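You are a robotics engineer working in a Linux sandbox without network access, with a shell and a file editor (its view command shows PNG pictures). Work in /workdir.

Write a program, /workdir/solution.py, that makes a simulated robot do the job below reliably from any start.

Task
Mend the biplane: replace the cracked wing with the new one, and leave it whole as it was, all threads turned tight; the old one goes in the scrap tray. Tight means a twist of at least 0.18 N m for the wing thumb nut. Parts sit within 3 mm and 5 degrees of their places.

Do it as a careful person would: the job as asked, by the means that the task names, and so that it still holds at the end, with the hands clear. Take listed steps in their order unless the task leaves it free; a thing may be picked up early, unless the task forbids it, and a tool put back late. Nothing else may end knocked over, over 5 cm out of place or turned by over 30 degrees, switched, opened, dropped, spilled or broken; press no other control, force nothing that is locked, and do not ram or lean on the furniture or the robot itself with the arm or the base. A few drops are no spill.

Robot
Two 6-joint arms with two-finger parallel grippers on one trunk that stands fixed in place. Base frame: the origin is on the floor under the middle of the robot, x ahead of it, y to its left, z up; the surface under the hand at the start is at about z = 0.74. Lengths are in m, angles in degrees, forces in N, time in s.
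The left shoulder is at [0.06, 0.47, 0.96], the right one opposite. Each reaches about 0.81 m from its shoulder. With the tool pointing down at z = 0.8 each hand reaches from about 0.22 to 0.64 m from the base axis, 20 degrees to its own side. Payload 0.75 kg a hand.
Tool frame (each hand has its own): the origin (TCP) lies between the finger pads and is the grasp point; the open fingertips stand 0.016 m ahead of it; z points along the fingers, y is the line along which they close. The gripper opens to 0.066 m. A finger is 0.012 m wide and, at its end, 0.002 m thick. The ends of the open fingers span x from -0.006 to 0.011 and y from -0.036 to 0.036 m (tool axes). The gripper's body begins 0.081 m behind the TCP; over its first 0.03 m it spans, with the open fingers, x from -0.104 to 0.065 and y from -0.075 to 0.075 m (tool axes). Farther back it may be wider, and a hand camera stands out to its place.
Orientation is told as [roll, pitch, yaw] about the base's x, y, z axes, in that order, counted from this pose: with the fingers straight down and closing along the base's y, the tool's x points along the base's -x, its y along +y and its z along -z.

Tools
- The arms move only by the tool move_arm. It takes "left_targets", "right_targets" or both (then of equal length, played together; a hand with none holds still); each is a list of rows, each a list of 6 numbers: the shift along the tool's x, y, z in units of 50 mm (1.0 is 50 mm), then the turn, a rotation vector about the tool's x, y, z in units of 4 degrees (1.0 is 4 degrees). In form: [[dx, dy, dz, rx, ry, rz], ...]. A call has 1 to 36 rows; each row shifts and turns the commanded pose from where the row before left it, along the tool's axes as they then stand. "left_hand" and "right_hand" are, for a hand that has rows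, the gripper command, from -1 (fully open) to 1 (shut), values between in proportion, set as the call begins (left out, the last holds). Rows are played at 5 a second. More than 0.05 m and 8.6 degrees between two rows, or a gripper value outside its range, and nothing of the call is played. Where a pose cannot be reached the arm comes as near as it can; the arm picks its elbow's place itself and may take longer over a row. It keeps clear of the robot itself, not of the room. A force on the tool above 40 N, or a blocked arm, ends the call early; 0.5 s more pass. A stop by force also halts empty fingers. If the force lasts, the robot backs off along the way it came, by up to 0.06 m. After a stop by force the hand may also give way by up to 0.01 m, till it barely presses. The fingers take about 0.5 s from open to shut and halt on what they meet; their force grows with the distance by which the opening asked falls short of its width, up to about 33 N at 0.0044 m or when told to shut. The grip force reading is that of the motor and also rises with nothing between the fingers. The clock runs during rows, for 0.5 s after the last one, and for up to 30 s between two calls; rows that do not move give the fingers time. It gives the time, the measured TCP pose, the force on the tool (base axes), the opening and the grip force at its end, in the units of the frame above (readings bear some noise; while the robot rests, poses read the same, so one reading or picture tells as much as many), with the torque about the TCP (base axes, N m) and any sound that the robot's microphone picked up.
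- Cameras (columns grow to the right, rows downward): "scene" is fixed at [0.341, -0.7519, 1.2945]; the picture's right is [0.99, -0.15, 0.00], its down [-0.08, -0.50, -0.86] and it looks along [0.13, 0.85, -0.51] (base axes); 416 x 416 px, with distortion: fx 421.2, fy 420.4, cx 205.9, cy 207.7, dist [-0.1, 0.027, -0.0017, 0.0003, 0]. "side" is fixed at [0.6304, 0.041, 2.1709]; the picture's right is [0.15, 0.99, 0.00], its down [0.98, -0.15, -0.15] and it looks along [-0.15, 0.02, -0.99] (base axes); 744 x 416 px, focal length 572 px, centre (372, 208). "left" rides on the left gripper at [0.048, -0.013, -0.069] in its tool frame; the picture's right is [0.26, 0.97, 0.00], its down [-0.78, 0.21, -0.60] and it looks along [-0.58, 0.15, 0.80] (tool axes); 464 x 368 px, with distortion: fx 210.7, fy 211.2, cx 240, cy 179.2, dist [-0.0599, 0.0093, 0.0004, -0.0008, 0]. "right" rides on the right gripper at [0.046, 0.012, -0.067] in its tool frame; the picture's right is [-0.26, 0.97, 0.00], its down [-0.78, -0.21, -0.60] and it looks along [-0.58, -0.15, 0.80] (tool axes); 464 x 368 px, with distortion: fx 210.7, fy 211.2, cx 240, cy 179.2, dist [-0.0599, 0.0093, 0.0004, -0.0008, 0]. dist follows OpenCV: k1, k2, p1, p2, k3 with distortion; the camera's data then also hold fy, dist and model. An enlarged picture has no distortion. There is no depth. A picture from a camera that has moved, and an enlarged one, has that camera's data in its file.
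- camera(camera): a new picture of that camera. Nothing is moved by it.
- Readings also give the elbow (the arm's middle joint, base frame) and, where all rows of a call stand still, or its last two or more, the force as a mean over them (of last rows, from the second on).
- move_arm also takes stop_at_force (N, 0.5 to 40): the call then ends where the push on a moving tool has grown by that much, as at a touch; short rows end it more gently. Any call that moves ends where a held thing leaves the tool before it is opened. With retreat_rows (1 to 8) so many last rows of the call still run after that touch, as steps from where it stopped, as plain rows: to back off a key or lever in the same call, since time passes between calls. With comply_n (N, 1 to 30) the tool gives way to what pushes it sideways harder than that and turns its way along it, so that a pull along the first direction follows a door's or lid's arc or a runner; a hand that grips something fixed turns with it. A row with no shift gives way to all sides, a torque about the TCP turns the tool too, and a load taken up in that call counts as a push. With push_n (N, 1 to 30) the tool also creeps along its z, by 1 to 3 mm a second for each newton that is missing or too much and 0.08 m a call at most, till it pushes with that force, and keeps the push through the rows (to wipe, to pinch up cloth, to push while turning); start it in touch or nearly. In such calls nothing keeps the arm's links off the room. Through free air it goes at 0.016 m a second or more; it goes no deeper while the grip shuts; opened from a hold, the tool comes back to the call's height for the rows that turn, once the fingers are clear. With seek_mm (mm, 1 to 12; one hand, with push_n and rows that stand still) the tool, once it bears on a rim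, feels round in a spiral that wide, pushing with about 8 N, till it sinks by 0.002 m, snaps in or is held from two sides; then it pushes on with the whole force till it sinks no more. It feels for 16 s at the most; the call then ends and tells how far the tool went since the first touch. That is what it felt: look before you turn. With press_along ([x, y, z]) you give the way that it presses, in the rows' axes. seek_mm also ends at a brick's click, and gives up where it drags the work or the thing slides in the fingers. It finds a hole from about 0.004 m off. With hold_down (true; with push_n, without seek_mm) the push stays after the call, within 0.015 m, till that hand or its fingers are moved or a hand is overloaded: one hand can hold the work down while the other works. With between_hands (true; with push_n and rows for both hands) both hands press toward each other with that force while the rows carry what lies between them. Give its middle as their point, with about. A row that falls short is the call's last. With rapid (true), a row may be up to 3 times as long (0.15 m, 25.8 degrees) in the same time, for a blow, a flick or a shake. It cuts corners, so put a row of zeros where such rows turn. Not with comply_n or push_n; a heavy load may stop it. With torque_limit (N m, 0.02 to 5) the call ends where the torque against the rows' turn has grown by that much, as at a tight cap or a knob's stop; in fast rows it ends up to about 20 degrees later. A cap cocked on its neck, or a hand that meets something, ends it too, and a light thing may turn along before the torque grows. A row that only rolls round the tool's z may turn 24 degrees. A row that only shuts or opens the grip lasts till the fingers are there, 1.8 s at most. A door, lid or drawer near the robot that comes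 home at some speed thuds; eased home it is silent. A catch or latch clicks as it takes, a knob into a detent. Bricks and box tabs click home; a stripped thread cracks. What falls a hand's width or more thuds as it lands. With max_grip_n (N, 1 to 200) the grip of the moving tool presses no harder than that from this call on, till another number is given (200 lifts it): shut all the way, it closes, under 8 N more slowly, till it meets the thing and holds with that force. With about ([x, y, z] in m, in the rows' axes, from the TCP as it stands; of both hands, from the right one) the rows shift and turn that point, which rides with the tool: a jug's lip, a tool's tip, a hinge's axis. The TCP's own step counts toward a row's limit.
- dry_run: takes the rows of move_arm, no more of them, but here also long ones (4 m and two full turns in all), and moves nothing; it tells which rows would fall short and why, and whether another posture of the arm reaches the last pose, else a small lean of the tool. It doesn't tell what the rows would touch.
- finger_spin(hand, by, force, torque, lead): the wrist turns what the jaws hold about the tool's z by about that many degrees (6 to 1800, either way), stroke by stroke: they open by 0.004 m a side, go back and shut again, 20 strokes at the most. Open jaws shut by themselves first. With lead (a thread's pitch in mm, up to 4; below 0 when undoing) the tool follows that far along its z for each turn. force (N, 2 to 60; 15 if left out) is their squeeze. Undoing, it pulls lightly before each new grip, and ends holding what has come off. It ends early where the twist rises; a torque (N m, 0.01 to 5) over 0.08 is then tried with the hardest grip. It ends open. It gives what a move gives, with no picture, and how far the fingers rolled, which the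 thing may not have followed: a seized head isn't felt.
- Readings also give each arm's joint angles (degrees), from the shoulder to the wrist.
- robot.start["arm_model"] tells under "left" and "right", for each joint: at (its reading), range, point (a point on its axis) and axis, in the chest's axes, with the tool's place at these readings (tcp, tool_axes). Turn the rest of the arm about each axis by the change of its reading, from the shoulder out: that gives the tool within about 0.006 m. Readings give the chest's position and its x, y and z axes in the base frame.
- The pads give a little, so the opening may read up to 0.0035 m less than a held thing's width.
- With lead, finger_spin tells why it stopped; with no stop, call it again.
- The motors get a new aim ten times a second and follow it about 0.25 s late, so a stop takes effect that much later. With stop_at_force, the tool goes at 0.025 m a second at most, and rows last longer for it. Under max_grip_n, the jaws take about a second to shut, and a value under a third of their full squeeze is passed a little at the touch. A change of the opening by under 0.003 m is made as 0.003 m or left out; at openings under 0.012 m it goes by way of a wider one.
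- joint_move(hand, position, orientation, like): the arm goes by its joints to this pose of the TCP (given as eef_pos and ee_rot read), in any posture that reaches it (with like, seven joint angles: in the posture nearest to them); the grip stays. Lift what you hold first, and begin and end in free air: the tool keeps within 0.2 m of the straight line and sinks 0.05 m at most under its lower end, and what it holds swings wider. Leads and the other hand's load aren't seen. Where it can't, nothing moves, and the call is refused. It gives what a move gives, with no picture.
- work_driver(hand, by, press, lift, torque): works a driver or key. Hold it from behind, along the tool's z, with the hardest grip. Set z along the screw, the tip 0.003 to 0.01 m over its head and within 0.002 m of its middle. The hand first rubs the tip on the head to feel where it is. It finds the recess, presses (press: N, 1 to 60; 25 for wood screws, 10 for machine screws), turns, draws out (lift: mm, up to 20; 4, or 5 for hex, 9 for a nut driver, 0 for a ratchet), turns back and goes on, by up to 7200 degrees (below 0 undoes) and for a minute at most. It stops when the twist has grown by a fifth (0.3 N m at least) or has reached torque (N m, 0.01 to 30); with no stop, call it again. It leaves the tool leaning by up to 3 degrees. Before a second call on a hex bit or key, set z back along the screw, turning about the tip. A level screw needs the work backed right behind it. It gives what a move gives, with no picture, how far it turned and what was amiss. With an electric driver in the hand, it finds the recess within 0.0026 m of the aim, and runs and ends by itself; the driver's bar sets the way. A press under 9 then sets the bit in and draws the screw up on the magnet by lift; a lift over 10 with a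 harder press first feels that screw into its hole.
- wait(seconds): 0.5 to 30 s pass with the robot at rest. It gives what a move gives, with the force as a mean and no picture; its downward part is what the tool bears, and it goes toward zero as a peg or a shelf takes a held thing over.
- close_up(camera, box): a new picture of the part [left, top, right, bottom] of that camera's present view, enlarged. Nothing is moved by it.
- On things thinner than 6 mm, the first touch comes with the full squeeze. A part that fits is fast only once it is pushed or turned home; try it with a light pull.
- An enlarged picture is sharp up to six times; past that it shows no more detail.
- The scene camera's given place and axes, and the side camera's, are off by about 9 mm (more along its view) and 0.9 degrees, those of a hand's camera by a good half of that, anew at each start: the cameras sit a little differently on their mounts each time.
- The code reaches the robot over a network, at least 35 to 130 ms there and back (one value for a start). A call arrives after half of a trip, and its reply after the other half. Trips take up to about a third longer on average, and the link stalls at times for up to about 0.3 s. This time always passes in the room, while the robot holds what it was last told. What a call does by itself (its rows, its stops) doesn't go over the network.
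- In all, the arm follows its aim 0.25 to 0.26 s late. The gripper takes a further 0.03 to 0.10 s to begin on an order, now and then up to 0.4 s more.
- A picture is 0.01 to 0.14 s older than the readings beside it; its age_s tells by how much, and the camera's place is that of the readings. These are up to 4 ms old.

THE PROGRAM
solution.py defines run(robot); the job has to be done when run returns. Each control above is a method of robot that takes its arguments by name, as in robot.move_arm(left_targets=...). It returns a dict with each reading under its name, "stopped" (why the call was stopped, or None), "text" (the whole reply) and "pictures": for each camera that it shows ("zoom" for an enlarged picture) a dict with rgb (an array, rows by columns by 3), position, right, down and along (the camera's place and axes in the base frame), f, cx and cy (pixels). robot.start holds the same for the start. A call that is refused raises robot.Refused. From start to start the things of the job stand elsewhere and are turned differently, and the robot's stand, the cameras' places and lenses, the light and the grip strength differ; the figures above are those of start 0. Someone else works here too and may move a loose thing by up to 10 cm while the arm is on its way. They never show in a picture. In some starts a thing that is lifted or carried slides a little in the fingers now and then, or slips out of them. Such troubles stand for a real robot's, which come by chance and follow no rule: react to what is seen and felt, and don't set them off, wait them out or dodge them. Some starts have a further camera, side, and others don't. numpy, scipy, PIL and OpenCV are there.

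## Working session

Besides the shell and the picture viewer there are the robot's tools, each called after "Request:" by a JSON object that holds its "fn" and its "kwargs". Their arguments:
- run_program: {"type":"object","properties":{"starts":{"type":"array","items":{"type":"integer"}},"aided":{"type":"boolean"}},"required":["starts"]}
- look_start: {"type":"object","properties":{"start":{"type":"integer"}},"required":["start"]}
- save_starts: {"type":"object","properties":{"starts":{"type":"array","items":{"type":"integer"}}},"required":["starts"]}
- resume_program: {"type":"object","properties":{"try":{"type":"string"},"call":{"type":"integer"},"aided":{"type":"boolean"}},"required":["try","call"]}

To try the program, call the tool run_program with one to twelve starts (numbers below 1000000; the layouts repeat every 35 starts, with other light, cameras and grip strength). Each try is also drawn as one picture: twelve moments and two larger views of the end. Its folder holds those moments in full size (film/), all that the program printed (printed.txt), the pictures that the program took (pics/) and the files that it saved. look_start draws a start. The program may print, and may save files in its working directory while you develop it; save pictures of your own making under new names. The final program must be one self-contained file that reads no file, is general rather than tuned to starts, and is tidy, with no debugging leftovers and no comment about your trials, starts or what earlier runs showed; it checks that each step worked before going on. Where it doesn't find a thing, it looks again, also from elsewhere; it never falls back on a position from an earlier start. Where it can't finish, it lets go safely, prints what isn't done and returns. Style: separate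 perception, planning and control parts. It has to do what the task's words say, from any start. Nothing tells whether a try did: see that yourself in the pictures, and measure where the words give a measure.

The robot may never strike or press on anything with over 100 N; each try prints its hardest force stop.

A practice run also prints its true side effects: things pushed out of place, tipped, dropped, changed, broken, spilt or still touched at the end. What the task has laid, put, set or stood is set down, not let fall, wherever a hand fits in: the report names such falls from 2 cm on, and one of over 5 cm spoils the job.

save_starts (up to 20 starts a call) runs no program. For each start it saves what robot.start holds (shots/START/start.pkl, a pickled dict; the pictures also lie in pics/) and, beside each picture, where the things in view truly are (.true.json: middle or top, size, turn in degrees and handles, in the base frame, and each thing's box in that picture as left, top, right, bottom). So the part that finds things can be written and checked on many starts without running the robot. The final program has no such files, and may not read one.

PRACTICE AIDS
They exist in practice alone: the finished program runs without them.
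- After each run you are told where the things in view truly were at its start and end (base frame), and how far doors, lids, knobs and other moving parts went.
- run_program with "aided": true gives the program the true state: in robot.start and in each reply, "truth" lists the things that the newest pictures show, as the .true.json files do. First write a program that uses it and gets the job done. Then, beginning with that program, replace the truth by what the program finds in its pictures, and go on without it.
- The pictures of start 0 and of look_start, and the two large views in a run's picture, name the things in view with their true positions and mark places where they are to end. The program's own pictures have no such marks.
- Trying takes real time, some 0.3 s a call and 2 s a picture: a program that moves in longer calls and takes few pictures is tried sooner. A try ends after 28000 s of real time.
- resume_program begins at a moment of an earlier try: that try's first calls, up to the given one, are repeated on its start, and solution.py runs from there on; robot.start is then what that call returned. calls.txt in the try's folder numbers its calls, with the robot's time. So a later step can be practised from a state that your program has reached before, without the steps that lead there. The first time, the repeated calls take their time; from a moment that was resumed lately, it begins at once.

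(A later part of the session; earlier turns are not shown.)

```bash
cd /workdir; python3 -c "
import pickle,json,os
import numpy as np
for s in range(35):
    d=pickle.load(open(f'shots/{s}/start.pkl','rb'))
    T={}
    for c in ['scene','side','left','right']:
        f=f'shots/{s}/pics/000_{c}.true.json'
        if os.path.exists(f):
            for t in json.load(open(f))['things']:
                if 'centre' in t: T[t['name']]=t
    print(s,list(d['pictures']),d['left_eef_pos'],d['right_eef_pos'],d['pictures']['scene']['position'],d['chest position'])
    for n,t in T.items(): print('    ',n[:12],t['centre'],t['size'],t['yaw'],t['foot_top_z'])
" | head -330
```

```text
0 ['scene', 'right', 'left', 'side'] [0.3793, 0.3096, 1.026] [0.3516, -0.0304, 1.0142] [ 0.341  -0.7519  1.2945] [-0.0001, 0.0001, 0.9601]
     biplane fuse [0.451, 0.126, 0.799] [0.11, 0.196, 0.117] 140.0 [0.74, 0.857]
     new wing [0.472, 0.361, 0.757] [0.2, 0.046, 0.006] -72.0 [0.754, 0.76]
     red cabin bl [0.473, 0.152, 0.822] [0.024, 0.045, 0.036] 140.0 [0.804, 0.84]
     upper wing [0.473, 0.152, 0.822] [0.224, 0.046, 0.048] 140.0 [0.798, 0.846]
     wing thumb n [0.473, 0.152, 0.852] [0.028, 0.028, 0.013] 140.0 [0.846, 0.859]
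     cracked wing [0.473, 0.152, 0.801] [0.2, 0.046, 0.006] 140.0 [0.798, 0.804]
     scrap tray [0.55, -0.2, 0.751] [0.27, 0.12, 0.022] -90.0 [0.74, 0.762]
1 ['scene', 'right', 'left', 'side'] [0.2633, 0.1193, 1.0829] [0.3298, -0.1229, 0.9887] [-0.1071  1.0136  1.2962] [0.0, -0.0001, 0.96]
     biplane fuse [0.45, 0.014, 0.799] [0.11, 0.196, 0.117] -114.0 [0.74, 0.857]
     new wing [0.411, 0.241, 0.757] [0.2, 0.046, 0.006] -116.0 [0.754, 0.76]
     red cabin bl [0.419, 0.028, 0.822] [0.024, 0.045, 0.036] -114.0 [0.804, 0.84]
     upper wing [0.419, 0.028, 0.822] [0.224, 0.046, 0.048] -114.0 [0.798, 0.846]
     wing thumb n [0.419, 0.028, 0.852] [0.028, 0.028, 0.013] -114.0 [0.846, 0.859]
     cracked wing [0.419, 0.028, 0.801] [0.2, 0.046, 0.006] -114.0 [0.798, 0.804]
     scrap tray [0.5, -0.3, 0.751] [0.27, 0.12, 0.022] -90.0 [0.74, 0.762]
     wing rest [0.411, 0.241, 0.747] [0.11, 0.034, 0.014] -116.0 [0.74, 0.754]
2 ['scene', 'right', 'left', 'side'] [0.3813, 0.1686, 0.9879] [0.3165, -0.1565, 1.0339] [ 0.3167 -0.9689  1.0687] [0.0001, -0.0001, 0.96]
     biplane fuse [0.396, -0.002, 0.799] [0.11, 0.196, 0.117] -131.0 [0.74, 0.857]
     new wing [0.482, 0.268, 0.757] [0.2, 0.046, 0.006] -83.0 [0.754, 0.76]
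     red cabin bl [0.371, 0.02, 0.822] [0.024, 0.045, 0.036] -131.0 [0.804, 0.84]
     upper wing [0.371, 0.02, 0.822] [0.224, 0.046, 0.048] -131.0 [0.798, 0.846]
     wing thumb n [0.371, 0.02, 0.852] [0.028, 0.028, 0.013] -131.0 [0.846, 0.859]
     cracked wing [0.371, 0.02, 0.801] [0.2, 0.046, 0.006] -131.0 [0.798, 0.804]
     wing rest [0.482, 0.268, 0.747] [0.11, 0.034, 0.014] -83.0 [0.74, 0.754]
     scrap tray [0.5, -0.35, 0.751] [0.27, 0.12, 0.022] -90.0 [0.74, 0.762]
     leaflet [0.748, -0.031, 0.873] [0.42, 0.193, 0.265] -80.0 [0.74, 1.005]
3 ['scene', 'right', 'left', 'side'] [0.3389, 0.2451, 1.0943] [0.3501, -0.0394, 0.9873] [ 0.2075 -0.6872  1.2795] [0.0002, -0.0001, 0.96]
     biplane fuse [0.539, 0.145, 0.799] [0.11, 0.196, 0.117] 128.0 [0.74, 0.857]
     new wing [0.588, 0.382, 0.757] [0.2, 0.046, 0.006] -88.0 [0.754, 0.76]
     red cabin bl [0.566, 0.166, 0.822] [0.024, 0.045, 0.036] 128.0 [0.804, 0.84]
     upper wing [0.566, 0.166, 0.822] [0.224, 0.046, 0.048] 128.0 [0.798, 0.846]
     wing thumb n [0.566, 0.166, 0.852] [0.028, 0.028, 0.013] 128.0 [0.846, 0.859]
     cracked wing [0.566, 0.166, 0.801] [0.2, 0.046, 0.006] 128.0 [0.798, 0.804]
     scrap tray [0.55, -0.2, 0.751] [0.27, 0.12, 0.022] -90.0 [0.74, 0.762]
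     wing rest [0.588, 0.382, 0.747] [0.11, 0.034, 0.014] -88.0 [0.74, 0.754]
4 ['scene', 'right', 'left', 'side'] [0.2921, 0.2003, 1.111] [0.2884, -0.0176, 1.0504] [-0.3485 -0.5144  1.1538] [0.0001, -0.0001, 0.96]
     biplane fuse [0.385, 0.092, 0.799] [0.11, 0.196, 0.117] -166.0 [0.74, 0.857]
     new wing [0.424, 0.362, 0.757] [0.2, 0.046, 0.006] -79.0 [0.754, 0.76]
     red cabin bl [0.377, 0.125, 0.822] [0.024, 0.045, 0.036] -166.0 [0.804, 0.84]
     upper wing [0.377, 0.125, 0.822] [0.224, 0.046, 0.048] -166.0 [0.798, 0.846]
     wing thumb n [0.377, 0.125, 0.852] [0.028, 0.028, 0.013] -166.0 [0.846, 0.859]
     cracked wing [0.377, 0.125, 0.801] [0.2, 0.046, 0.006] -166.0 [0.798, 0.804]
     wing rest [0.424, 0.362, 0.747] [0.11, 0.034, 0.014] -79.0 [0.74, 0.754]
     scrap tray [0.5, -0.25, 0.751] [0.27, 0.12, 0.022] -90.0 [0.74, 0.762]
5 ['scene', 'right', 'left', 'side'] [0.3257, 0.135, 1.0128] [0.3206, -0.1472, 1.0417] [ 0.1209 -0.8047  1.274 ] [-0.0, -0.0, 0.9599]
     biplane fuse [0.404, -0.004, 0.799] [0.11, 0.196, 0.117] 175.0 [0.74, 0.857]
     new wing [0.638, 0.277, 0.757] [0.2, 0.046, 0.006] -61.0 [0.754, 0.76]
     red cabin bl [0.407, 0.03, 0.822] [0.024, 0.045, 0.036] 175.0 [0.804, 0.84]
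     upper wing [0.407, 0.03, 0.822] [0.224, 0.046, 0.048] 175.0 [0.798, 0.846]
     wing thumb n [0.407, 0.03, 0.852] [0.028, 0.028, 0.013] 175.0 [0.846, 0.859]
     cracked wing [0.407, 0.03, 0.801] [0.2, 0.046, 0.006] 175.0 [0.798, 0.804]
     scrap tray [0.55, -0.3, 0.751] [0.27, 0.12, 0.022] -90.0 [0.74, 0.762]
     wing rest [0.638, 0.277, 0.747] [0.11, 0.034, 0.014] -61.0 [0.74, 0.754]
6 ['scene', 'right', 'left', 'side'] [0.3078, 0.2829, 1.0793] [0.3523, -0.0078, 0.9864] [0.1439 0.877  1.1809] [0.0001, -0.0001, 0.9599]
     biplane fuse [0.458, 0.135, 0.799] [0.11, 0.196, 0.117] 166.0 [0.74, 0.857]
     new wing [0.477, 0.364, 0.757] [0.2, 0.046, 0.006] -90.0 [0.754, 0.76]
     red cabin bl [0.466, 0.167, 0.822] [0.024, 0.045, 0.036] 166.0 [0.804, 0.84]
     upper wing [0.466, 0.167, 0.822] [0.224, 0.046, 0.048] 166.0 [0.798, 0.846]
     wing thumb n [0.466, 0.167, 0.852] [0.028, 0.028, 0.013] 166.0 [0.846, 0.859]
     cracked wing [0.466, 0.167, 0.801] [0.2, 0.046, 0.006] 166.0 [0.798, 0.804]
     scrap tray [0.5, -0.2, 0.751] [0.27, 0.12, 0.022] -90.0 [0.74, 0.762]
     wing rest [0.477, 0.364, 0.747] [0.11, 0.034, 0.014] -90.0 [0.74, 0.754]
     leaflet [0.743, 0.019, 0.873] [0.42, 0.193, 0.265] -87.0 [0.74, 1.005]
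7 ['scene', 'right', 'left', 'side'] [0.4166, 0.3872, 1.0674] [0.3529, -0.0082, 0.986] [ 0.2765 -0.8127  1.1114] [-0.0, 0.0001, 0.96]
     biplane fuse [0.374, 0.206, 0.799] [0.11, 0.196, 0.117] -178.0 [0.74, 0.857]
     new wing [0.606, 0.336, 0.757] [0.2, 0.046, 0.006] -69.0 [0.754, 0.76]
     red cabin bl [0.373, 0.24, 0.822] [0.024, 0.045, 0.036] -178.0 [0.804, 0.84]
     upper wing [0.373, 0.24, 0.822] [0.224, 0.046, 0.048] -178.0 [0.798, 0.846]
     wing thumb n [0.373, 0.24, 0.852] [0.028, 0.028, 0.013] -178.0 [0.846, 0.859]
     cracked wing [0.373, 0.24, 0.801] [0.2, 0.046, 0.006] -178.0 [0.798, 0.804]
     scrap tray [0.5, -0.2, 0.751] [0.27, 0.12, 0.022] -90.0 [0.74, 0.762]
     wing rest [0.606, 0.336, 0.747] [0.11, 0.034, 0.014] -69.0 [0.74, 0.754]
     leaflet [0.722, -0.035, 0.873] [0.42, 0.193, 0.265] -76.0 [0.74, 1.005]
8 ['scene', 'right', 'left', 'side'] [0.3143, 0.3202, 1.1087] [0.3521, -0.0117, 0.9866] [-0.2139 -0.5401  1.2045] [0.0001, -0.0001, 0.9601]
     biplane fuse [0.374, 0.123, 0.799] [0.11, 0.196, 0.117] -160.0 [0.74, 0.857]
     new wing [0.477, 0.371, 0.757] [0.2, 0.046, 0.006] -61.0 [0.754, 0.76]
     red cabin bl [0.362, 0.155, 0.822] [0.024, 0.045, 0.036] -160.0 [0.804, 0.84]
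     upper wing [0.362, 0.155, 0.822] [0.224, 0.046, 0.048] -160.0 [0.798, 0.846]
     wing thumb n [0.362, 0.155, 0.852] [0.028, 0.028, 0.013] -160.0 [0.846, 0.859]
     cracked wing [0.362, 0.155, 0.801] [0.2, 0.046, 0.006] -160.0 [0.798, 0.804]
     scrap tray [0.5, -0.15, 0.751] [0.27, 0.12, 0.022] -90.0 [0.74, 0.762]
     wing rest [0.477, 0.371, 0.747] [0.11, 0.034, 0.014] -61.0 [0.74, 0.754]
9 ['scene', 'right', 'left', 'side'] [0.3639, 0.2051, 1.0443] [0.3427, -0.0811, 1.0163] [-0.1398  0.9822  1.354 ] [-0.0001, 0.0003, 0.96]
     biplane fuse [0.491, 0.063, 0.799] [0.11, 0.196, 0.117] 179.0 [0.74, 0.857]
     new wing [0.524, 0.29, 0.757] [0.2, 0.046, 0.006] -110.0 [0.754, 0.76]
     red cabin bl [0.491, 0.097, 0.822] [0.024, 0.045, 0.036] 179.0 [0.804, 0.84]
     upper wing [0.491, 0.097, 0.822] [0.224, 0.046, 0.048] 179.0 [0.798, 0.846]
     wing thumb n [0.491, 0.097, 0.852] [0.028, 0.028, 0.013] 179.0 [0.846, 0.859]
     cracked wing [0.491, 0.097, 0.801] [0.2, 0.046, 0.006] 179.0 [0.798, 0.804]
     wing rest [0.524, 0.29, 0.747] [0.11, 0.034, 0.014] -110.0 [0.74, 0.754]
     scrap tray [0.5, -0.25, 0.751] [0.27, 0.12, 0.022] -90.0 [0.74, 0.762]
10 ['scene', 'right', 'left', 'side'] [0.3095, 0.1705, 1.0693] [0.3495, -0.0483, 1.0121] [ 0.3491 -0.8377  1.22  ] [-0.0002, -0.0, 0.9601]
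     biplane fuse [0.369, 0.072, 0.799] [0.11, 0.196, 0.117] -178.0 [0.74, 0.857]
     new wing [0.471, 0.311, 0.757] [0.2, 0.046, 0.006] -118.0 [0.754, 0.76]
     red cabin bl [0.368, 0.106, 0.822] [0.024, 0.045, 0.036] -178.0 [0.804, 0.84]
     upper wing [0.368, 0.106, 0.822] [0.224, 0.046, 0.048] -178.0 [0.798, 0.846]
     wing thumb n [0.368, 0.106, 0.852] [0.028, 0.028, 0.013] -178.0 [0.846, 0.859]
     cracked wing [0.368, 0.106, 0.801] [0.2, 0.046, 0.006] -178.0 [0.798, 0.804]
     scrap tray [0.5, -0.25, 0.751] [0.27, 0.12, 0.022] -90.0 [0.74, 0.762]
11 ['scene', 'right', 'left', 'side'] [0.3518, 0.2252, 1.0223] [0.349, -0.044, 1.0125] [ 0.1583 -0.6876  1.2518] [-0.0001, -0.0, 0.9601]
     biplane fuse [0.472, 0.117, 0.799] [0.11, 0.196, 0.117] 127.0 [0.74, 0.857]
     new wing [0.363, 0.363, 0.757] [0.2, 0.046, 0.006] -55.0 [0.754, 0.76]
     red cabin bl [0.499, 0.137, 0.822] [0.024, 0.045, 0.036] 127.0 [0.804, 0.84]
     upper wing [0.499, 0.137, 0.822] [0.224, 0.046, 0.048] 127.0 [0.798, 0.846]
     wing thumb n [0.499, 0.137, 0.852] [0.028, 0.028, 0.013] 127.0 [0.846, 0.859]
     cracked wing [0.499, 0.137, 0.801] [0.2, 0.046, 0.006] 127.0 [0.798, 0.804]
     scrap tray [0.45, -0.15, 0.751] [0.27, 0.12, 0.022] -90.0 [0.74, 0.762]
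     wing rest [0.363, 0.363, 0.747] [0.11, 0.034, 0.014] -55.0 [0.74, 0.754]
     leaflet [0.748, 0.121, 0.873] [0.42, 0.193, 0.265] -91.0 [0.74, 1.005]
12 ['scene', 'right', 'left', 'side'] [0.3634, 0.2974, 1.069] [0.3482, -0.0533, 0.9869] [ 0.1206 -0.7536  1.0714] [0.0001, -0.0002, 0.9601]
     biplane fuse [0.459, 0.129, 0.799] [0.11, 0.196, 0.117] -143.0 [0.74, 0.857]
     new wing [0.326, 0.412, 0.757] [0.2, 0.046, 0.006] -52.0 [0.754, 0.76]
     red cabin bl [0.439, 0.156, 0.822] [0.024, 0.045, 0.036] -143.0 [0.804, 0.84]
     upper wing [0.439, 0.156, 0.822] [0.224, 0.046, 0.048] -143.0 [0.798, 0.846]
     wing thumb n [0.439, 0.156, 0.852] [0.028, 0.028, 0.013] -143.0 [0.846, 0.859]
     cracked wing [0.439, 0.156, 0.801] [0.2, 0.046, 0.006] -143.0 [0.798, 0.804]
     scrap tray [0.45, -0.15, 0.751] [0.27, 0.12, 0.022] -90.0 [0.74, 0.762]
     wing rest [0.326, 0.412, 0.747] [0.11, 0.034, 0.014] -52.0 [0.74, 0.754]
     leaflet [0.691, 0.067, 0.873] [0.42, 0.193, 0.265] -87.0 [0.74, 1.005]
13 ['scene', 'right', 'left', 'side'] [0.3172, 0.2719, 1.1149] [0.353, -0.002, 0.9864] [0.2066 1.0086 1.0741] [-0.0, 0.0002, 0.96]
     biplane fuse [0.407, 0.158, 0.799] [0.11, 0.196, 0.117] 122.0 [0.74, 0.857]
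     new wing [0.463, 0.431, 0.757] [0.2, 0.046, 0.006] -60.0 [0.754, 0.76]
     red cabin bl [0.435, 0.176, 0.822] [0.024, 0.045, 0.036] 122.0 [0.804, 0.84]
     upper wing [0.435, 0.176, 0.822] [0.224, 0.046, 0.048] 122.0 [0.798, 0.846]
     wing thumb n [0.435, 0.176, 0.852] [0.028, 0.028, 0.013] 122.0 [0.846, 0.859]
     cracked wing [0.435, 0.176, 0.801] [0.2, 0.046, 0.006] 122.0 [0.798, 0.804]
     scrap tray [0.5, -0.15, 0.751] [0.27, 0.12, 0.022] -90.0 [0.74, 0.762]
     leaflet [0.709, 0.219, 0.873] [0.42, 0.193, 0.265] -93.0 [0.74, 1.005]
14 ['scene', 'right', 'left', 'side'] [0.3358, 0.318, 1.0277] [0.2869, 0.0198, 0.9864] [ 0.4293 -0.8402  1.2024] [0.0001, 0.0001, 0.9601]
     biplane fuse [0.39, 0.217, 0.799] [0.11, 0.196, 0.117] 173.0 [0.74, 0.857]
     new wing [0.612, 0.298, 0.757] [0.2, 0.046, 0.006] -101.0 [0.754, 0.76]
     red cabin bl [0.394, 0.25, 0.822] [0.024, 0.045, 0.036] 173.0 [0.804, 0.84]
     upper wing [0.394, 0.25, 0.822] [0.224, 0.046, 0.048] 173.0 [0.798, 0.846]
     wing thumb n [0.394, 0.25, 0.852] [0.028, 0.028, 0.013] 173.0 [0.846, 0.859]
     cracked wing [0.394, 0.25, 0.801] [0.2, 0.046, 0.006] 173.0 [0.798, 0.804]
     wing rest [0.612, 0.298, 0.747] [0.11, 0.034, 0.014] -101.0 [0.74, 0.754]
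     scrap tray [0.5, -0.25, 0.751] [0.27, 0.12, 0.022] -90.0 [0.74, 0.762]
15 ['scene', 'right', 'left', 'side'] [0.4123, 0.4284, 1.0102] [0.3498, -0.0342, 0.9867] [0.085  0.9299 1.1159] [0.0, 0.0001, 0.9601]
     biplane fuse [0.461, 0.138, 0.799] [0.11, 0.196, 0.117] -170.0 [0.74, 0.857]
     new wing [0.39, 0.402, 0.757] [0.2, 0.046, 0.006] -92.0 [0.754, 0.76]
     red cabin bl [0.455, 0.171, 0.822] [0.024, 0.045, 0.036] -170.0 [0.804, 0.84]
     upper wing [0.455, 0.171, 0.822] [0.224, 0.046, 0.048] -170.0 [0.798, 0.846]
     wing thumb n [0.455, 0.171, 0.852] [0.028, 0.028, 0.013] -170.0 [0.846, 0.859]
     cracked wing [0.455, 0.171, 0.801] [0.2, 0.046, 0.006] -170.0 [0.798, 0.804]
     wing rest [0.39, 0.402, 0.747] [0.11, 0.034, 0.014] -92.0 [0.74, 0.754]
     scrap tray [0.5, -0.2, 0.751] [0.27, 0.12, 0.022] -90.0 [0.74, 0.762]
     leaflet [0.76, 0.025, 0.873] [0.42, 0.193, 0.265] -89.0 [0.74, 1.005]
16 ['scene', 'right', 'left', 'side'] [0.3487, 0.281, 1.0251] [0.347, -0.0571, 0.9871] [0.0457 0.8261 1.1109] [-0.0002, 0.0001, 0.9602]
     biplane fuse [0.436, 0.068, 0.799] [0.11, 0.196, 0.117] 175.0 [0.74, 0.857]
     new wing [0.503, 0.344, 0.757] [0.2, 0.046, 0.006] -79.0 [0.754, 0.76]
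     red cabin bl [0.439, 0.102, 0.822] [0.024, 0.045, 0.036] 175.0 [0.804, 0.84]
     upper wing [0.439, 0.102, 0.822] [0.224, 0.046, 0.048] 175.0 [0.798, 0.846]
     wing thumb n [0.439, 0.102, 0.852] [0.028, 0.028, 0.013] 175.0 [0.846, 0.859]
     cracked wing [0.439, 0.102, 0.801] [0.2, 0.046, 0.006] 175.0 [0.798, 0.804]
     wing rest [0.503, 0.344, 0.747] [0.11, 0.034, 0.014] -79.0 [0.74, 0.754]
     scrap tray [0.5, -0.25, 0.751] [0.27, 0.12, 0.022] -90.0 [0.74, 0.762]
17 ['scene', 'right', 'left', 'side'] [0.3723, 0.1889, 1.0178] [0.3152, -0.1602, 1.0937] [ 0.2006 -0.8661  1.1904] [0.0001, 0.0, 0.9598]
     biplane fuse [0.428, -0.029, 0.799] [0.11, 0.196, 0.117] -143.0 [0.74, 0.857]
     new wing [0.491, 0.239, 0.757] [0.2, 0.046, 0.006] -60.0 [0.754, 0.76]
     red cabin bl [0.408, -0.002, 0.822] [0.024, 0.045, 0.036] -143.0 [0.804, 0.84]
     upper wing [0.408, -0.002, 0.822] [0.224, 0.046, 0.048] -143.0 [0.798, 0.846]
     wing thumb n [0.408, -0.002, 0.852] [0.028, 0.028, 0.013] -143.0 [0.846, 0.859]
     cracked wing [0.408, -0.002, 0.801] [0.2, 0.046, 0.006] -143.0 [0.798, 0.804]
     wing rest [0.491, 0.239, 0.747] [0.11, 0.034, 0.014] -60.0 [0.74, 0.754]
     scrap tray [0.5, -0.3, 0.751] [0.27, 0.12, 0.022] -90.0 [0.74, 0.762]
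     leaflet [0.738, 0.058, 0.873] [0.42, 0.193, 0.265] -78.0 [0.74, 1.005]
18 ['scene', 'right', 'left', 'side'] [0.3187, 0.1522, 1.018] [0.3409, -0.0865, 1.0146] [0.4922 0.8705 1.132 ] [-0.0001, -0.0, 0.96]
     biplane fuse [0.405, 0.027, 0.799] [0.11, 0.196, 0.117] -150.0 [0.74, 0.857]
     new wing [0.467, 0.3, 0.757] [0.2, 0.046, 0.006] -55.0 [0.754, 0.76]
     red cabin bl [0.388, 0.057, 0.822] [0.024, 0.045, 0.036] -150.0 [0.804, 0.84]
     upper wing [0.388, 0.057, 0.822] [0.224, 0.046, 0.048] -150.0 [0.798, 0.846]
     wing thumb n [0.388, 0.057, 0.852] [0.028, 0.028, 0.013] -150.0 [0.846, 0.859]
     cracked wing [0.388, 0.057, 0.801] [0.2, 0.046, 0.006] -150.0 [0.798, 0.804]
     wing rest [0.467, 0.3, 0.747] [0.11, 0.034, 0.014] -55.0 [0.74, 0.754]
     scrap tray [0.5, -0.25, 0.751] [0.27, 0.12, 0.022] -90.0 [0.74, 0.762]
19 ['scene', 'right', 'left', 'side'] [0.3789, 0.174, 0.9884] [0.3423, -0.0835, 1.0143] [-0.0924 -1.0539  1.3021] [0.0, 0.0001, 0.9599]
     biplane fuse [0.397, 0.021, 0.799] [0.11, 0.196, 0.117] -172.0 [0.74, 0.857]
     new wing [0.391, 0.318, 0.757] [0.2, 0.046, 0.006] -85.0 [0.754, 0.76]
     red cabin bl [0.393, 0.055, 0.822] [0.024, 0.045, 0.036] -172.0 [0.804, 0.84]
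     upper wing [0.393, 0.055, 0.822] [0.224, 0.046, 0.048] -172.0 [0.798, 0.846]
     wing thumb n [0.393, 0.055, 0.852] [0.028, 0.028, 0.013] -172.0 [0.846, 0.859]
     cracked wing [0.393, 0.055, 0.801] [0.2, 0.046, 0.006] -172.0 [0.798, 0.804]
     scrap tray [0.5, -0.25, 0.751] [0.27, 0.12, 0.022] -90.0 [0.74, 0.762]
20 ['scene', 'right', 'left', 'side'] [0.3352, 0.2504, 1.0885] [0.3342, -0.1104, 0.9883] [-0.0962  1.1894  1.1674] [0.0, -0.0001, 0.9599]
     biplane fuse [0.504, 0.065, 0.799] [0.11, 0.196, 0.117] 165.0 [0.74, 0.857]
     new wing [0.387, 0.359, 0.757] [0.2, 0.046, 0.006] -106.0 [0.754, 0.76]
     red cabin bl [0.513, 0.098, 0.822] [0.024, 0.045, 0.036] 165.0 [0.804, 0.84]
     upper wing [0.513, 0.098, 0.822] [0.224, 0.046, 0.048] 165.0 [0.798, 0.846]
     wing thumb n [0.513, 0.098, 0.852] [0.028, 0.028, 0.013] 165.0 [0.846, 0.859]
     cracked wing [0.513, 0.098, 0.801] [0.2, 0.046, 0.006] 165.0 [0.798, 0.804]
     scrap tray [0.5, -0.25, 0.751] [0.27, 0.12, 0.022] -90.0 [0.74, 0.762]
     wing rest [0.387, 0.359, 0.747] [0.11, 0.034, 0.014] -106.0 [0.74, 0.754]
21 ['scene', 'right', 'left', 'side'] [0.3335, 0.2975, 1.0718] [0.3509, -0.0255, 0.9863] [0.0631 0.9525 1.0737] [0.0001, -0.0, 0.9599]
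     biplane fuse [0.398, 0.103, 0.799] [0.11, 0.196, 0.117] 176.0 [0.74, 0.857]
     new wing [0.49, 0.397, 0.757] [0.2, 0.046, 0.006] -56.0 [0.754, 0.76]
     red cabin bl [0.4, 0.137, 0.822] [0.024, 0.045, 0.036] 176.0 [0.804, 0.84]
     upper wing [0.4, 0.137, 0.822] [0.224, 0.046, 0.048] 176.0 [0.798, 0.846]
     wing thumb n [0.4, 0.137, 0.852] [0.028, 0.028, 0.013] 176.0 [0.846, 0.859]
     cracked wing [0.4, 0.137, 0.801] [0.2, 0.046, 0.006] 176.0 [0.798, 0.804]
     scrap tray [0.55, -0.2, 0.751] [0.27, 0.12, 0.022] -90.0 [0.74, 0.762]
     wing rest [0.49, 0.397, 0.747] [0.11, 0.034, 0.014] -56.0 [0.74, 0.754]
     leaflet [0.709, 0.218, 0.873] [0.42, 0.193, 0.265] -85.0 [0.74, 1.005]
22 ['scene', 'right', 'left', 'side'] [0.3075, 0.1743, 1.0628] [0.2757, -0.0839, 1.0618] [0.2325 0.9217 1.0709] [-0.0, 0.0001, 0.9599]
     biplane fuse [0.384, 0.06, 0.799] [0.11, 0.196, 0.117] 151.0 [0.74, 0.857]
     new wing [0.396, 0.314, 0.757] [0.2, 0.046, 0.006] -78.0 [0.754, 0.76]
     red cabin bl [0.4, 0.089, 0.822] [0.024, 0.045, 0.036] 151.0 [0.804, 0.84]
     upper wing [0.4, 0.089, 0.822] [0.224, 0.046, 0.048] 151.0 [0.798, 0.846]
     wing thumb n [0.4, 0.089, 0.852] [0.028, 0.028, 0.013] 151.0 [0.846, 0.859]
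     cracked wing [0.4, 0.089, 0.801] [0.2, 0.046, 0.006] 151.0 [0.798, 0.804]
     wing rest [0.396, 0.314, 0.747] [0.11, 0.034, 0.014] -78.0 [0.74, 0.754]
     leaflet [0.657, 0.141, 0.873] [0.42, 0.193, 0.265] -95.0 [0.74, 1.005]
     scrap tray [0.5, -0.25, 0.751] [0.27, 0.12, 0.022] -90.0 [0.74, 0.762]
23 ['scene', 'right', 'left', 'side'] [0.2996, 0.1878, 1.1105] [0.331, -0.1224, 1.0107] [0.0322 0.7613 1.1654] [-0.0001, 0.0002, 0.9601]
     biplane fuse [0.404, 0.014, 0.799] [0.11, 0.196, 0.117] 177.0 [0.74, 0.857]
     new wing [0.445, 0.268, 0.757] [0.2, 0.046, 0.006] -121.0 [0.754, 0.76]
     red cabin bl [0.406, 0.047, 0.822] [0.024, 0.045, 0.036] 177.0 [0.804, 0.84]
     upper wing [0.406, 0.047, 0.822] [0.224, 0.046, 0.048] 177.0 [0.798, 0.846]
     wing thumb n [0.406, 0.047, 0.852] [0.028, 0.028, 0.013] 177.0 [0.846, 0.859]
     cracked wing [0.406, 0.047, 0.801] [0.2, 0.046, 0.006] 177.0 [0.798, 0.804]
     scrap tray [0.5, -0.3, 0.751] [0.27, 0.12, 0.022] -90.0 [0.74, 0.762]
     wing rest [0.445, 0.268, 0.747] [0.11, 0.034, 0.014] -121.0 [0.74, 0.754]
     leaflet [0.739, -0.055, 0.873] [0.42, 0.193, 0.265] -91.0 [0.74, 1.005]
24 ['scene', 'right', 'left', 'side'] [0.2603, 0.1266, 1.0716] [0.3336, -0.114, 1.0098] [ 1.1000e-03 -7.7980e-01  1.2765e+00] [0.0, -0.0001, 0.9601]
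     biplane fuse [0.398, -0.008, 0.799] [0.11, 0.196, 0.117] 172.0 [0.74, 0.857]
     new wing [0.407, 0.283, 0.757] [0.2, 0.046, 0.006] -78.0 [0.754, 0.76]
     red cabin bl [0.402, 0.025, 0.822] [0.024, 0.045, 0.036] 172.0 [0.804, 0.84]
     upper wing [0.402, 0.025, 0.822] [0.224, 0.046, 0.048] 172.0 [0.798, 0.846]
     wing thumb n [0.402, 0.025, 0.852] [0.028, 0.028, 0.013] 172.0 [0.846, 0.859]
     cracked wing [0.402, 0.025, 0.801] [0.2, 0.046, 0.006] 172.0 [0.798, 0.804]
     scrap tray [0.5, -0.3, 0.751] [0.27, 0.12, 0.022] -90.0 [0.74, 0.762]
     wing rest [0.407, 0.283, 0.747] [0.11, 0.034, 0.014] -78.0 [0.74, 0.754]
     leaflet [0.706, -0.038, 0.873] [0.42, 0.193, 0.265] -84.0 [0.74, 1.005]
25 ['scene', 'right', 'left', 'side'] [0.4419, 0.3235, 1.0256] [0.3481, -0.0545, 1.0295] [0.0936 0.9243 1.0687] [0.0, 0.0001, 0.96]
     biplane fuse [0.42, 0.134, 0.799] [0.11, 0.196, 0.117] 178.0 [0.74, 0.857]
     new wing [0.446, 0.378, 0.757] [0.2, 0.046, 0.006] -79.0 [0.754, 0.76]
     red cabin bl [0.421, 0.168, 0.822] [0.024, 0.045, 0.036] 178.0 [0.804, 0.84]
     upper wing [0.421, 0.168, 0.822] [0.224, 0.046, 0.048] 178.0 [0.798, 0.846]
     wing thumb n [0.421, 0.168, 0.852] [0.028, 0.028, 0.013] 178.0 [0.846, 0.859]
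     cracked wing [0.421, 0.168, 0.801] [0.2, 0.046, 0.006] 178.0 [0.798, 0.804]
     wing rest [0.446, 0.378, 0.747] [0.11, 0.034, 0.014] -79.0 [0.74, 0.754]
     leaflet [0.661, 0.193, 0.873] [0.42, 0.193, 0.265] -86.0 [0.74, 1.005]
     scrap tray [0.45, -0.2, 0.751] [0.27, 0.12, 0.022] -90.0 [0.74, 0.762]
26 ['scene', 'right', 'left', 'side'] [0.3513, 0.2253, 1.0489] [0.2729, -0.0933, 1.072] [0.3072 0.8615 1.0722] [-0.0, 0.0001, 0.9598]
     biplane fuse [0.373, 0.017, 0.799] [0.11, 0.196, 0.117] 143.0 [0.74, 0.857]
     new wing [0.51, 0.256, 0.757] [0.2, 0.046, 0.006] -67.0 [0.754, 0.76]
     red cabin bl [0.393, 0.044, 0.822] [0.024, 0.045, 0.036] 143.0 [0.804, 0.84]
     upper wing [0.393, 0.044, 0.822] [0.224, 0.046, 0.048] 143.0 [0.798, 0.846]
     wing thumb n [0.393, 0.044, 0.852] [0.028, 0.028, 0.013] 143.0 [0.846, 0.859]
     cracked wing [0.393, 0.044, 0.801] [0.2, 0.046, 0.006] 143.0 [0.798, 0.804]
     wing rest [0.51, 0.256, 0.747] [0.11, 0.034, 0.014] -67.0 [0.74, 0.754]
     scrap tray [0.5, -0.25, 0.751] [0.27, 0.12, 0.022] -90.0 [0.74, 0.762]
27 ['scene', 'right', 'left', 'side'] [0.3256, 0.1354, 0.9883] [0.3123, -0.1655, 1.0461] [ 0.13   -1.2279  1.2263] [0.0, -0.0001, 0.96]
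     biplane fuse [0.442, -0.02, 0.799] [0.11, 0.196, 0.117] -154.0 [0.74, 0.857]
     new wing [0.337, 0.234, 0.757] [0.2, 0.046, 0.006] -126.0 [0.754, 0.76]
     red cabin bl [0.427, 0.01, 0.822] [0.024, 0.045, 0.036] -154.0 [0.804, 0.84]
     upper wing [0.427, 0.01, 0.822] [0.224, 0.046, 0.048] -154.0 [0.798, 0.846]
     wing thumb n [0.427, 0.01, 0.852] [0.028, 0.028, 0.013] -154.0 [0.846, 0.859]
     cracked wing [0.427, 0.01, 0.801] [0.2, 0.046, 0.006] -154.0 [0.798, 0.804]
     wing rest [0.337, 0.234, 0.747] [0.11, 0.034, 0.014] -126.0 [0.74, 0.754]
     scrap tray [0.45, -0.3, 0.751] [0.27, 0.12, 0.022] -90.0 [0.74, 0.762]
     leaflet [0.704, -0.123, 0.873] [0.42, 0.193, 0.265] -81.0 [0.74, 1.005]
28 ['scene', 'right', 'left', 'side'] [0.3287, 0.1265, 1.0487] [0.3371, -0.102, 0.9875] [ 0.1402 -0.8401  1.2963] [0.0001, -0.0001, 0.9598]
     biplane fuse [0.394, -0.006, 0.799] [0.11, 0.196, 0.117] -151.0 [0.74, 0.857]
     new wing [0.307, 0.31, 0.757] [0.2, 0.046, 0.006] -97.0 [0.754, 0.76]
     red cabin bl [0.378, 0.024, 0.822] [0.024, 0.045, 0.036] -151.0 [0.804, 0.84]
     upper wing [0.378, 0.024, 0.822] [0.224, 0.046, 0.048] -151.0 [0.798, 0.846]
     wing thumb n [0.378, 0.024, 0.852] [0.028, 0.028, 0.013] -151.0 [0.846, 0.859]
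     cracked wing [0.378, 0.024, 0.801] [0.2, 0.046, 0.006] -151.0 [0.798, 0.804]
     scrap tray [0.4, -0.3, 0.751] [0.27, 0.12, 0.022] -90.0 [0.74, 0.762]
     leaflet [0.643, 0.026, 0.873] [0.42, 0.193, 0.265] -86.0 [0.74, 1.005]
29 ['scene', 'right', 'left', 'side'] [0.3509, 0.2278, 1.0756] [0.2738, -0.089, 1.0547] [ 0.0917 -0.7873  1.1066] [-0.0002, 0.0001, 0.96]
     biplane fuse [0.462, 0.071, 0.799] [0.11, 0.196, 0.117] -144.0 [0.74, 0.857]
     new wing [0.48, 0.346, 0.757] [0.2, 0.046, 0.006] -94.0 [0.754, 0.76]
     red cabin bl [0.442, 0.098, 0.822] [0.024, 0.045, 0.036] -144.0 [0.804, 0.84]
     upper wing [0.442, 0.098, 0.822] [0.224, 0.046, 0.048] -144.0 [0.798, 0.846]
     wing thumb n [0.442, 0.098, 0.852] [0.028, 0.028, 0.013] -144.0 [0.846, 0.859]
     cracked wing [0.442, 0.098, 0.801] [0.2, 0.046, 0.006] -144.0 [0.798, 0.804]
     scrap tray [0.55, -0.25, 0.751] [0.27, 0.12, 0.022] -90.0 [0.74, 0.762]
30 ['scene', 'right', 'left', 'side'] [0.2774, 0.0819, 1.0724] [0.4355, -0.3073, 1.0329] [ 0.2327 -0.9119  1.2192] [-0.0001, -0.0001, 0.9599]
     biplane fuse [0.451, -0.084, 0.799] [0.11, 0.196, 0.117] -166.0 [0.74, 0.857]
     new wing [0.563, 0.216, 0.757] [0.2, 0.046, 0.006] -94.0 [0.754, 0.76]
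     red cabin bl [0.443, -0.051, 0.822] [0.024, 0.045, 0.036] -166.0 [0.804, 0.84]
     upper wing [0.443, -0.051, 0.822] [0.224, 0.046, 0.048] -166.0 [0.798, 0.846]
     wing thumb n [0.443, -0.051, 0.852] [0.028, 0.028, 0.013] -166.0 [0.846, 0.859]
     cracked wing [0.443, -0.051, 0.801] [0.2, 0.046, 0.006] -166.0 [0.798, 0.804]
     scrap tray [0.6, -0.35, 0.751] [0.27, 0.12, 0.022] -90.0 [0.74, 0.762]
31 ['scene', 'right', 'left', 'side'] [0.3096, 0.3703, 1.0179] [0.3526, -0.0025, 0.9863] [0.0363 0.8527 1.2057] [-0.0, -0.0001, 0.96]
     biplane fuse [0.376, 0.175, 0.799] [0.11, 0.196, 0.117] -178.0 [0.74, 0.857]
     new wing [0.523, 0.346, 0.757] [0.2, 0.046, 0.006] -101.0 [0.754, 0.76]
     red cabin bl [0.375, 0.209, 0.822] [0.024, 0.045, 0.036] -178.0 [0.804, 0.84]
     upper wing [0.375, 0.209, 0.822] [0.224, 0.046, 0.048] -178.0 [0.798, 0.846]
     wing thumb n [0.375, 0.209, 0.852] [0.028, 0.028, 0.013] -178.0 [0.846, 0.859]
     cracked wing [0.375, 0.209, 0.801] [0.2, 0.046, 0.006] -178.0 [0.798, 0.804]
     wing rest [0.523, 0.346, 0.747] [0.11, 0.034, 0.014] -101.0 [0.74, 0.754]
     scrap tray [0.5, -0.2, 0.751] [0.27, 0.12, 0.022] -90.0 [0.74, 0.762]
     leaflet [0.711, 0.161, 0.873] [0.42, 0.193, 0.265] -84.0 [0.74, 1.005]
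32 ['scene', 'right', 'left', 'side'] [0.302, 0.185, 1.087] [0.3286, -0.1279, 1.0495] [ 0.2695 -0.8665  1.2108] [0.0, 0.0001, 0.9599]
     biplane fuse [0.455, 0.036, 0.799] [0.11, 0.196, 0.117] -178.0 [0.74, 0.857]
     new wing [0.434, 0.258, 0.757] [0.2, 0.046, 0.006] -115.0 [0.754, 0.76]
     red cabin bl [0.454, 0.07, 0.822] [0.024, 0.045, 0.036] -178.0 [0.804, 0.84]
     upper wing [0.454, 0.07, 0.822] [0.224, 0.046, 0.048] -178.0 [0.798, 0.846]
     wing thumb n [0.454, 0.07, 0.852] [0.028, 0.028, 0.013] -178.0 [0.846, 0.859]
     cracked wing [0.454, 0.07, 0.801] [0.2, 0.046, 0.006] -178.0 [0.798, 0.804]
     scrap tray [0.45, -0.3, 0.751] [0.27, 0.12, 0.022] -90.0 [0.74, 0.762]
     leaflet [0.707, -0.066, 0.873] [0.42, 0.193, 0.265] -86.0 [0.74, 1.005]
33 ['scene', 'right', 'left', 'side'] [0.3253, 0.1359, 1.042] [0.3232, -0.1418, 1.0355] [ 0.0145 -0.7574  1.2375] [-0.0002, -0.0001, 0.9599]
     biplane fuse [0.411, 0.02, 0.799] [0.11, 0.196, 0.117] 179.0 [0.74, 0.857]
     new wing [0.567, 0.212, 0.757] [0.2, 0.046, 0.006] -80.0 [0.754, 0.76]
     red cabin bl [0.412, 0.054, 0.822] [0.024, 0.045, 0.036] 179.0 [0.804, 0.84]
     upper wing [0.412, 0.054, 0.822] [0.224, 0.046, 0.048] 179.0 [0.798, 0.846]
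     wing thumb n [0.412, 0.054, 0.852] [0.028, 0.028, 0.013] 179.0 [0.846, 0.859]
     cracked wing [0.412, 0.054, 0.801] [0.2, 0.046, 0.006] 179.0 [0.798, 0.804]
     wing rest [0.567, 0.212, 0.747] [0.11, 0.034, 0.014] -80.0 [0.74, 0.754]
     scrap tray [0.55, -0.3, 0.751] [0.27, 0.12, 0.022] -90.0 [0.74, 0.762]
34 ['scene', 'right', 'left', 'side'] [0.3645, 0.2037, 1.0096] [0.3275, -0.1289, 0.988] [ 0.0996 -0.8134  1.2324] [0.0001, 0.0001, 0.9601]
     biplane fuse [0.433, 0.004, 0.799] [0.11, 0.196, 0.117] 137.0 [0.74, 0.857]
     new wing [0.412, 0.252, 0.757] [0.2, 0.046, 0.006] -73.0 [0.754, 0.76]
     red cabin bl [0.456, 0.029, 0.822] [0.024, 0.045, 0.036] 137.0 [0.804, 0.84]
     upper wing [0.456, 0.029, 0.822] [0.224, 0.046, 0.048] 137.0 [0.798, 0.846]
     wing thumb n [0.456, 0.029, 0.852] [0.028, 0.028, 0.013] 137.0 [0.846, 0.859]
     cracked wing [0.456, 0.029, 0.801] [0.2, 0.046, 0.006] 137.0 [0.798, 0.804]
     wing rest [0.412, 0.252, 0.747] [0.11, 0.034, 0.014] -73.0 [0.74, 0.754]
     scrap tray [0.45, -0.3, 0.751] [0.27, 0.12, 0.022] -90.0 [0.74, 0.762]
     leaflet [0.722, 0.02, 0.873] [0.42, 0.193, 0.265] -84.0 [0.74, 1.005]
```

```bash
cd /workdir; mkdir -p tmp; cat > mont.py <<'E'
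import sys,cv2,numpy as np
def mont(files,out,cols,scale=1.0,labels=None):
    ims=[cv2.imread(f) if isinstance(f,str) else f for f in files]
    ims=[cv2.resize(i,None,fx=scale,fy=scale,interpolation=cv2.INTER_CUBIC if scale>1 else cv2.INTER_AREA) for i in ims]
    h=max(i.shape[0] for i in ims);w=max(i.shape[1] for i in ims)
    rows=(len(ims)+cols-1)//cols
    M=np.zeros((rows*h,cols*w,3),np.uint8)
    for k,i in enumerate(ims):
        M[k//cols*h:k//cols*h+i.shape[0],k%cols*w:k%cols*w+i.shape[1]]=i
        if labels: cv2.putText(M,str(labels[k]),(k%cols*w+3,k//cols*h+14),0,0.5,(0,255,0),1)
    cv2.imwrite(out,M)
if __name__=='__main__':
    mont(sys.argv[4:],sys.argv[1],int(sys.argv[2]),float(sys.argv[3]),[f.split('/')[-1][:-4] for f in sys.argv[4:]])
E
python3 -c "
from mont import *
mont([f'shots/{s}/pics/000_left.png' for s in range(12)],'tmp/a.png',4,1,list(range(12)))
mont([f'shots/{s}/pics/000_scene.png' for s in range(12)],'tmp/b.png',4,1,list(range(12)))
"
```

```text
(no output)
```

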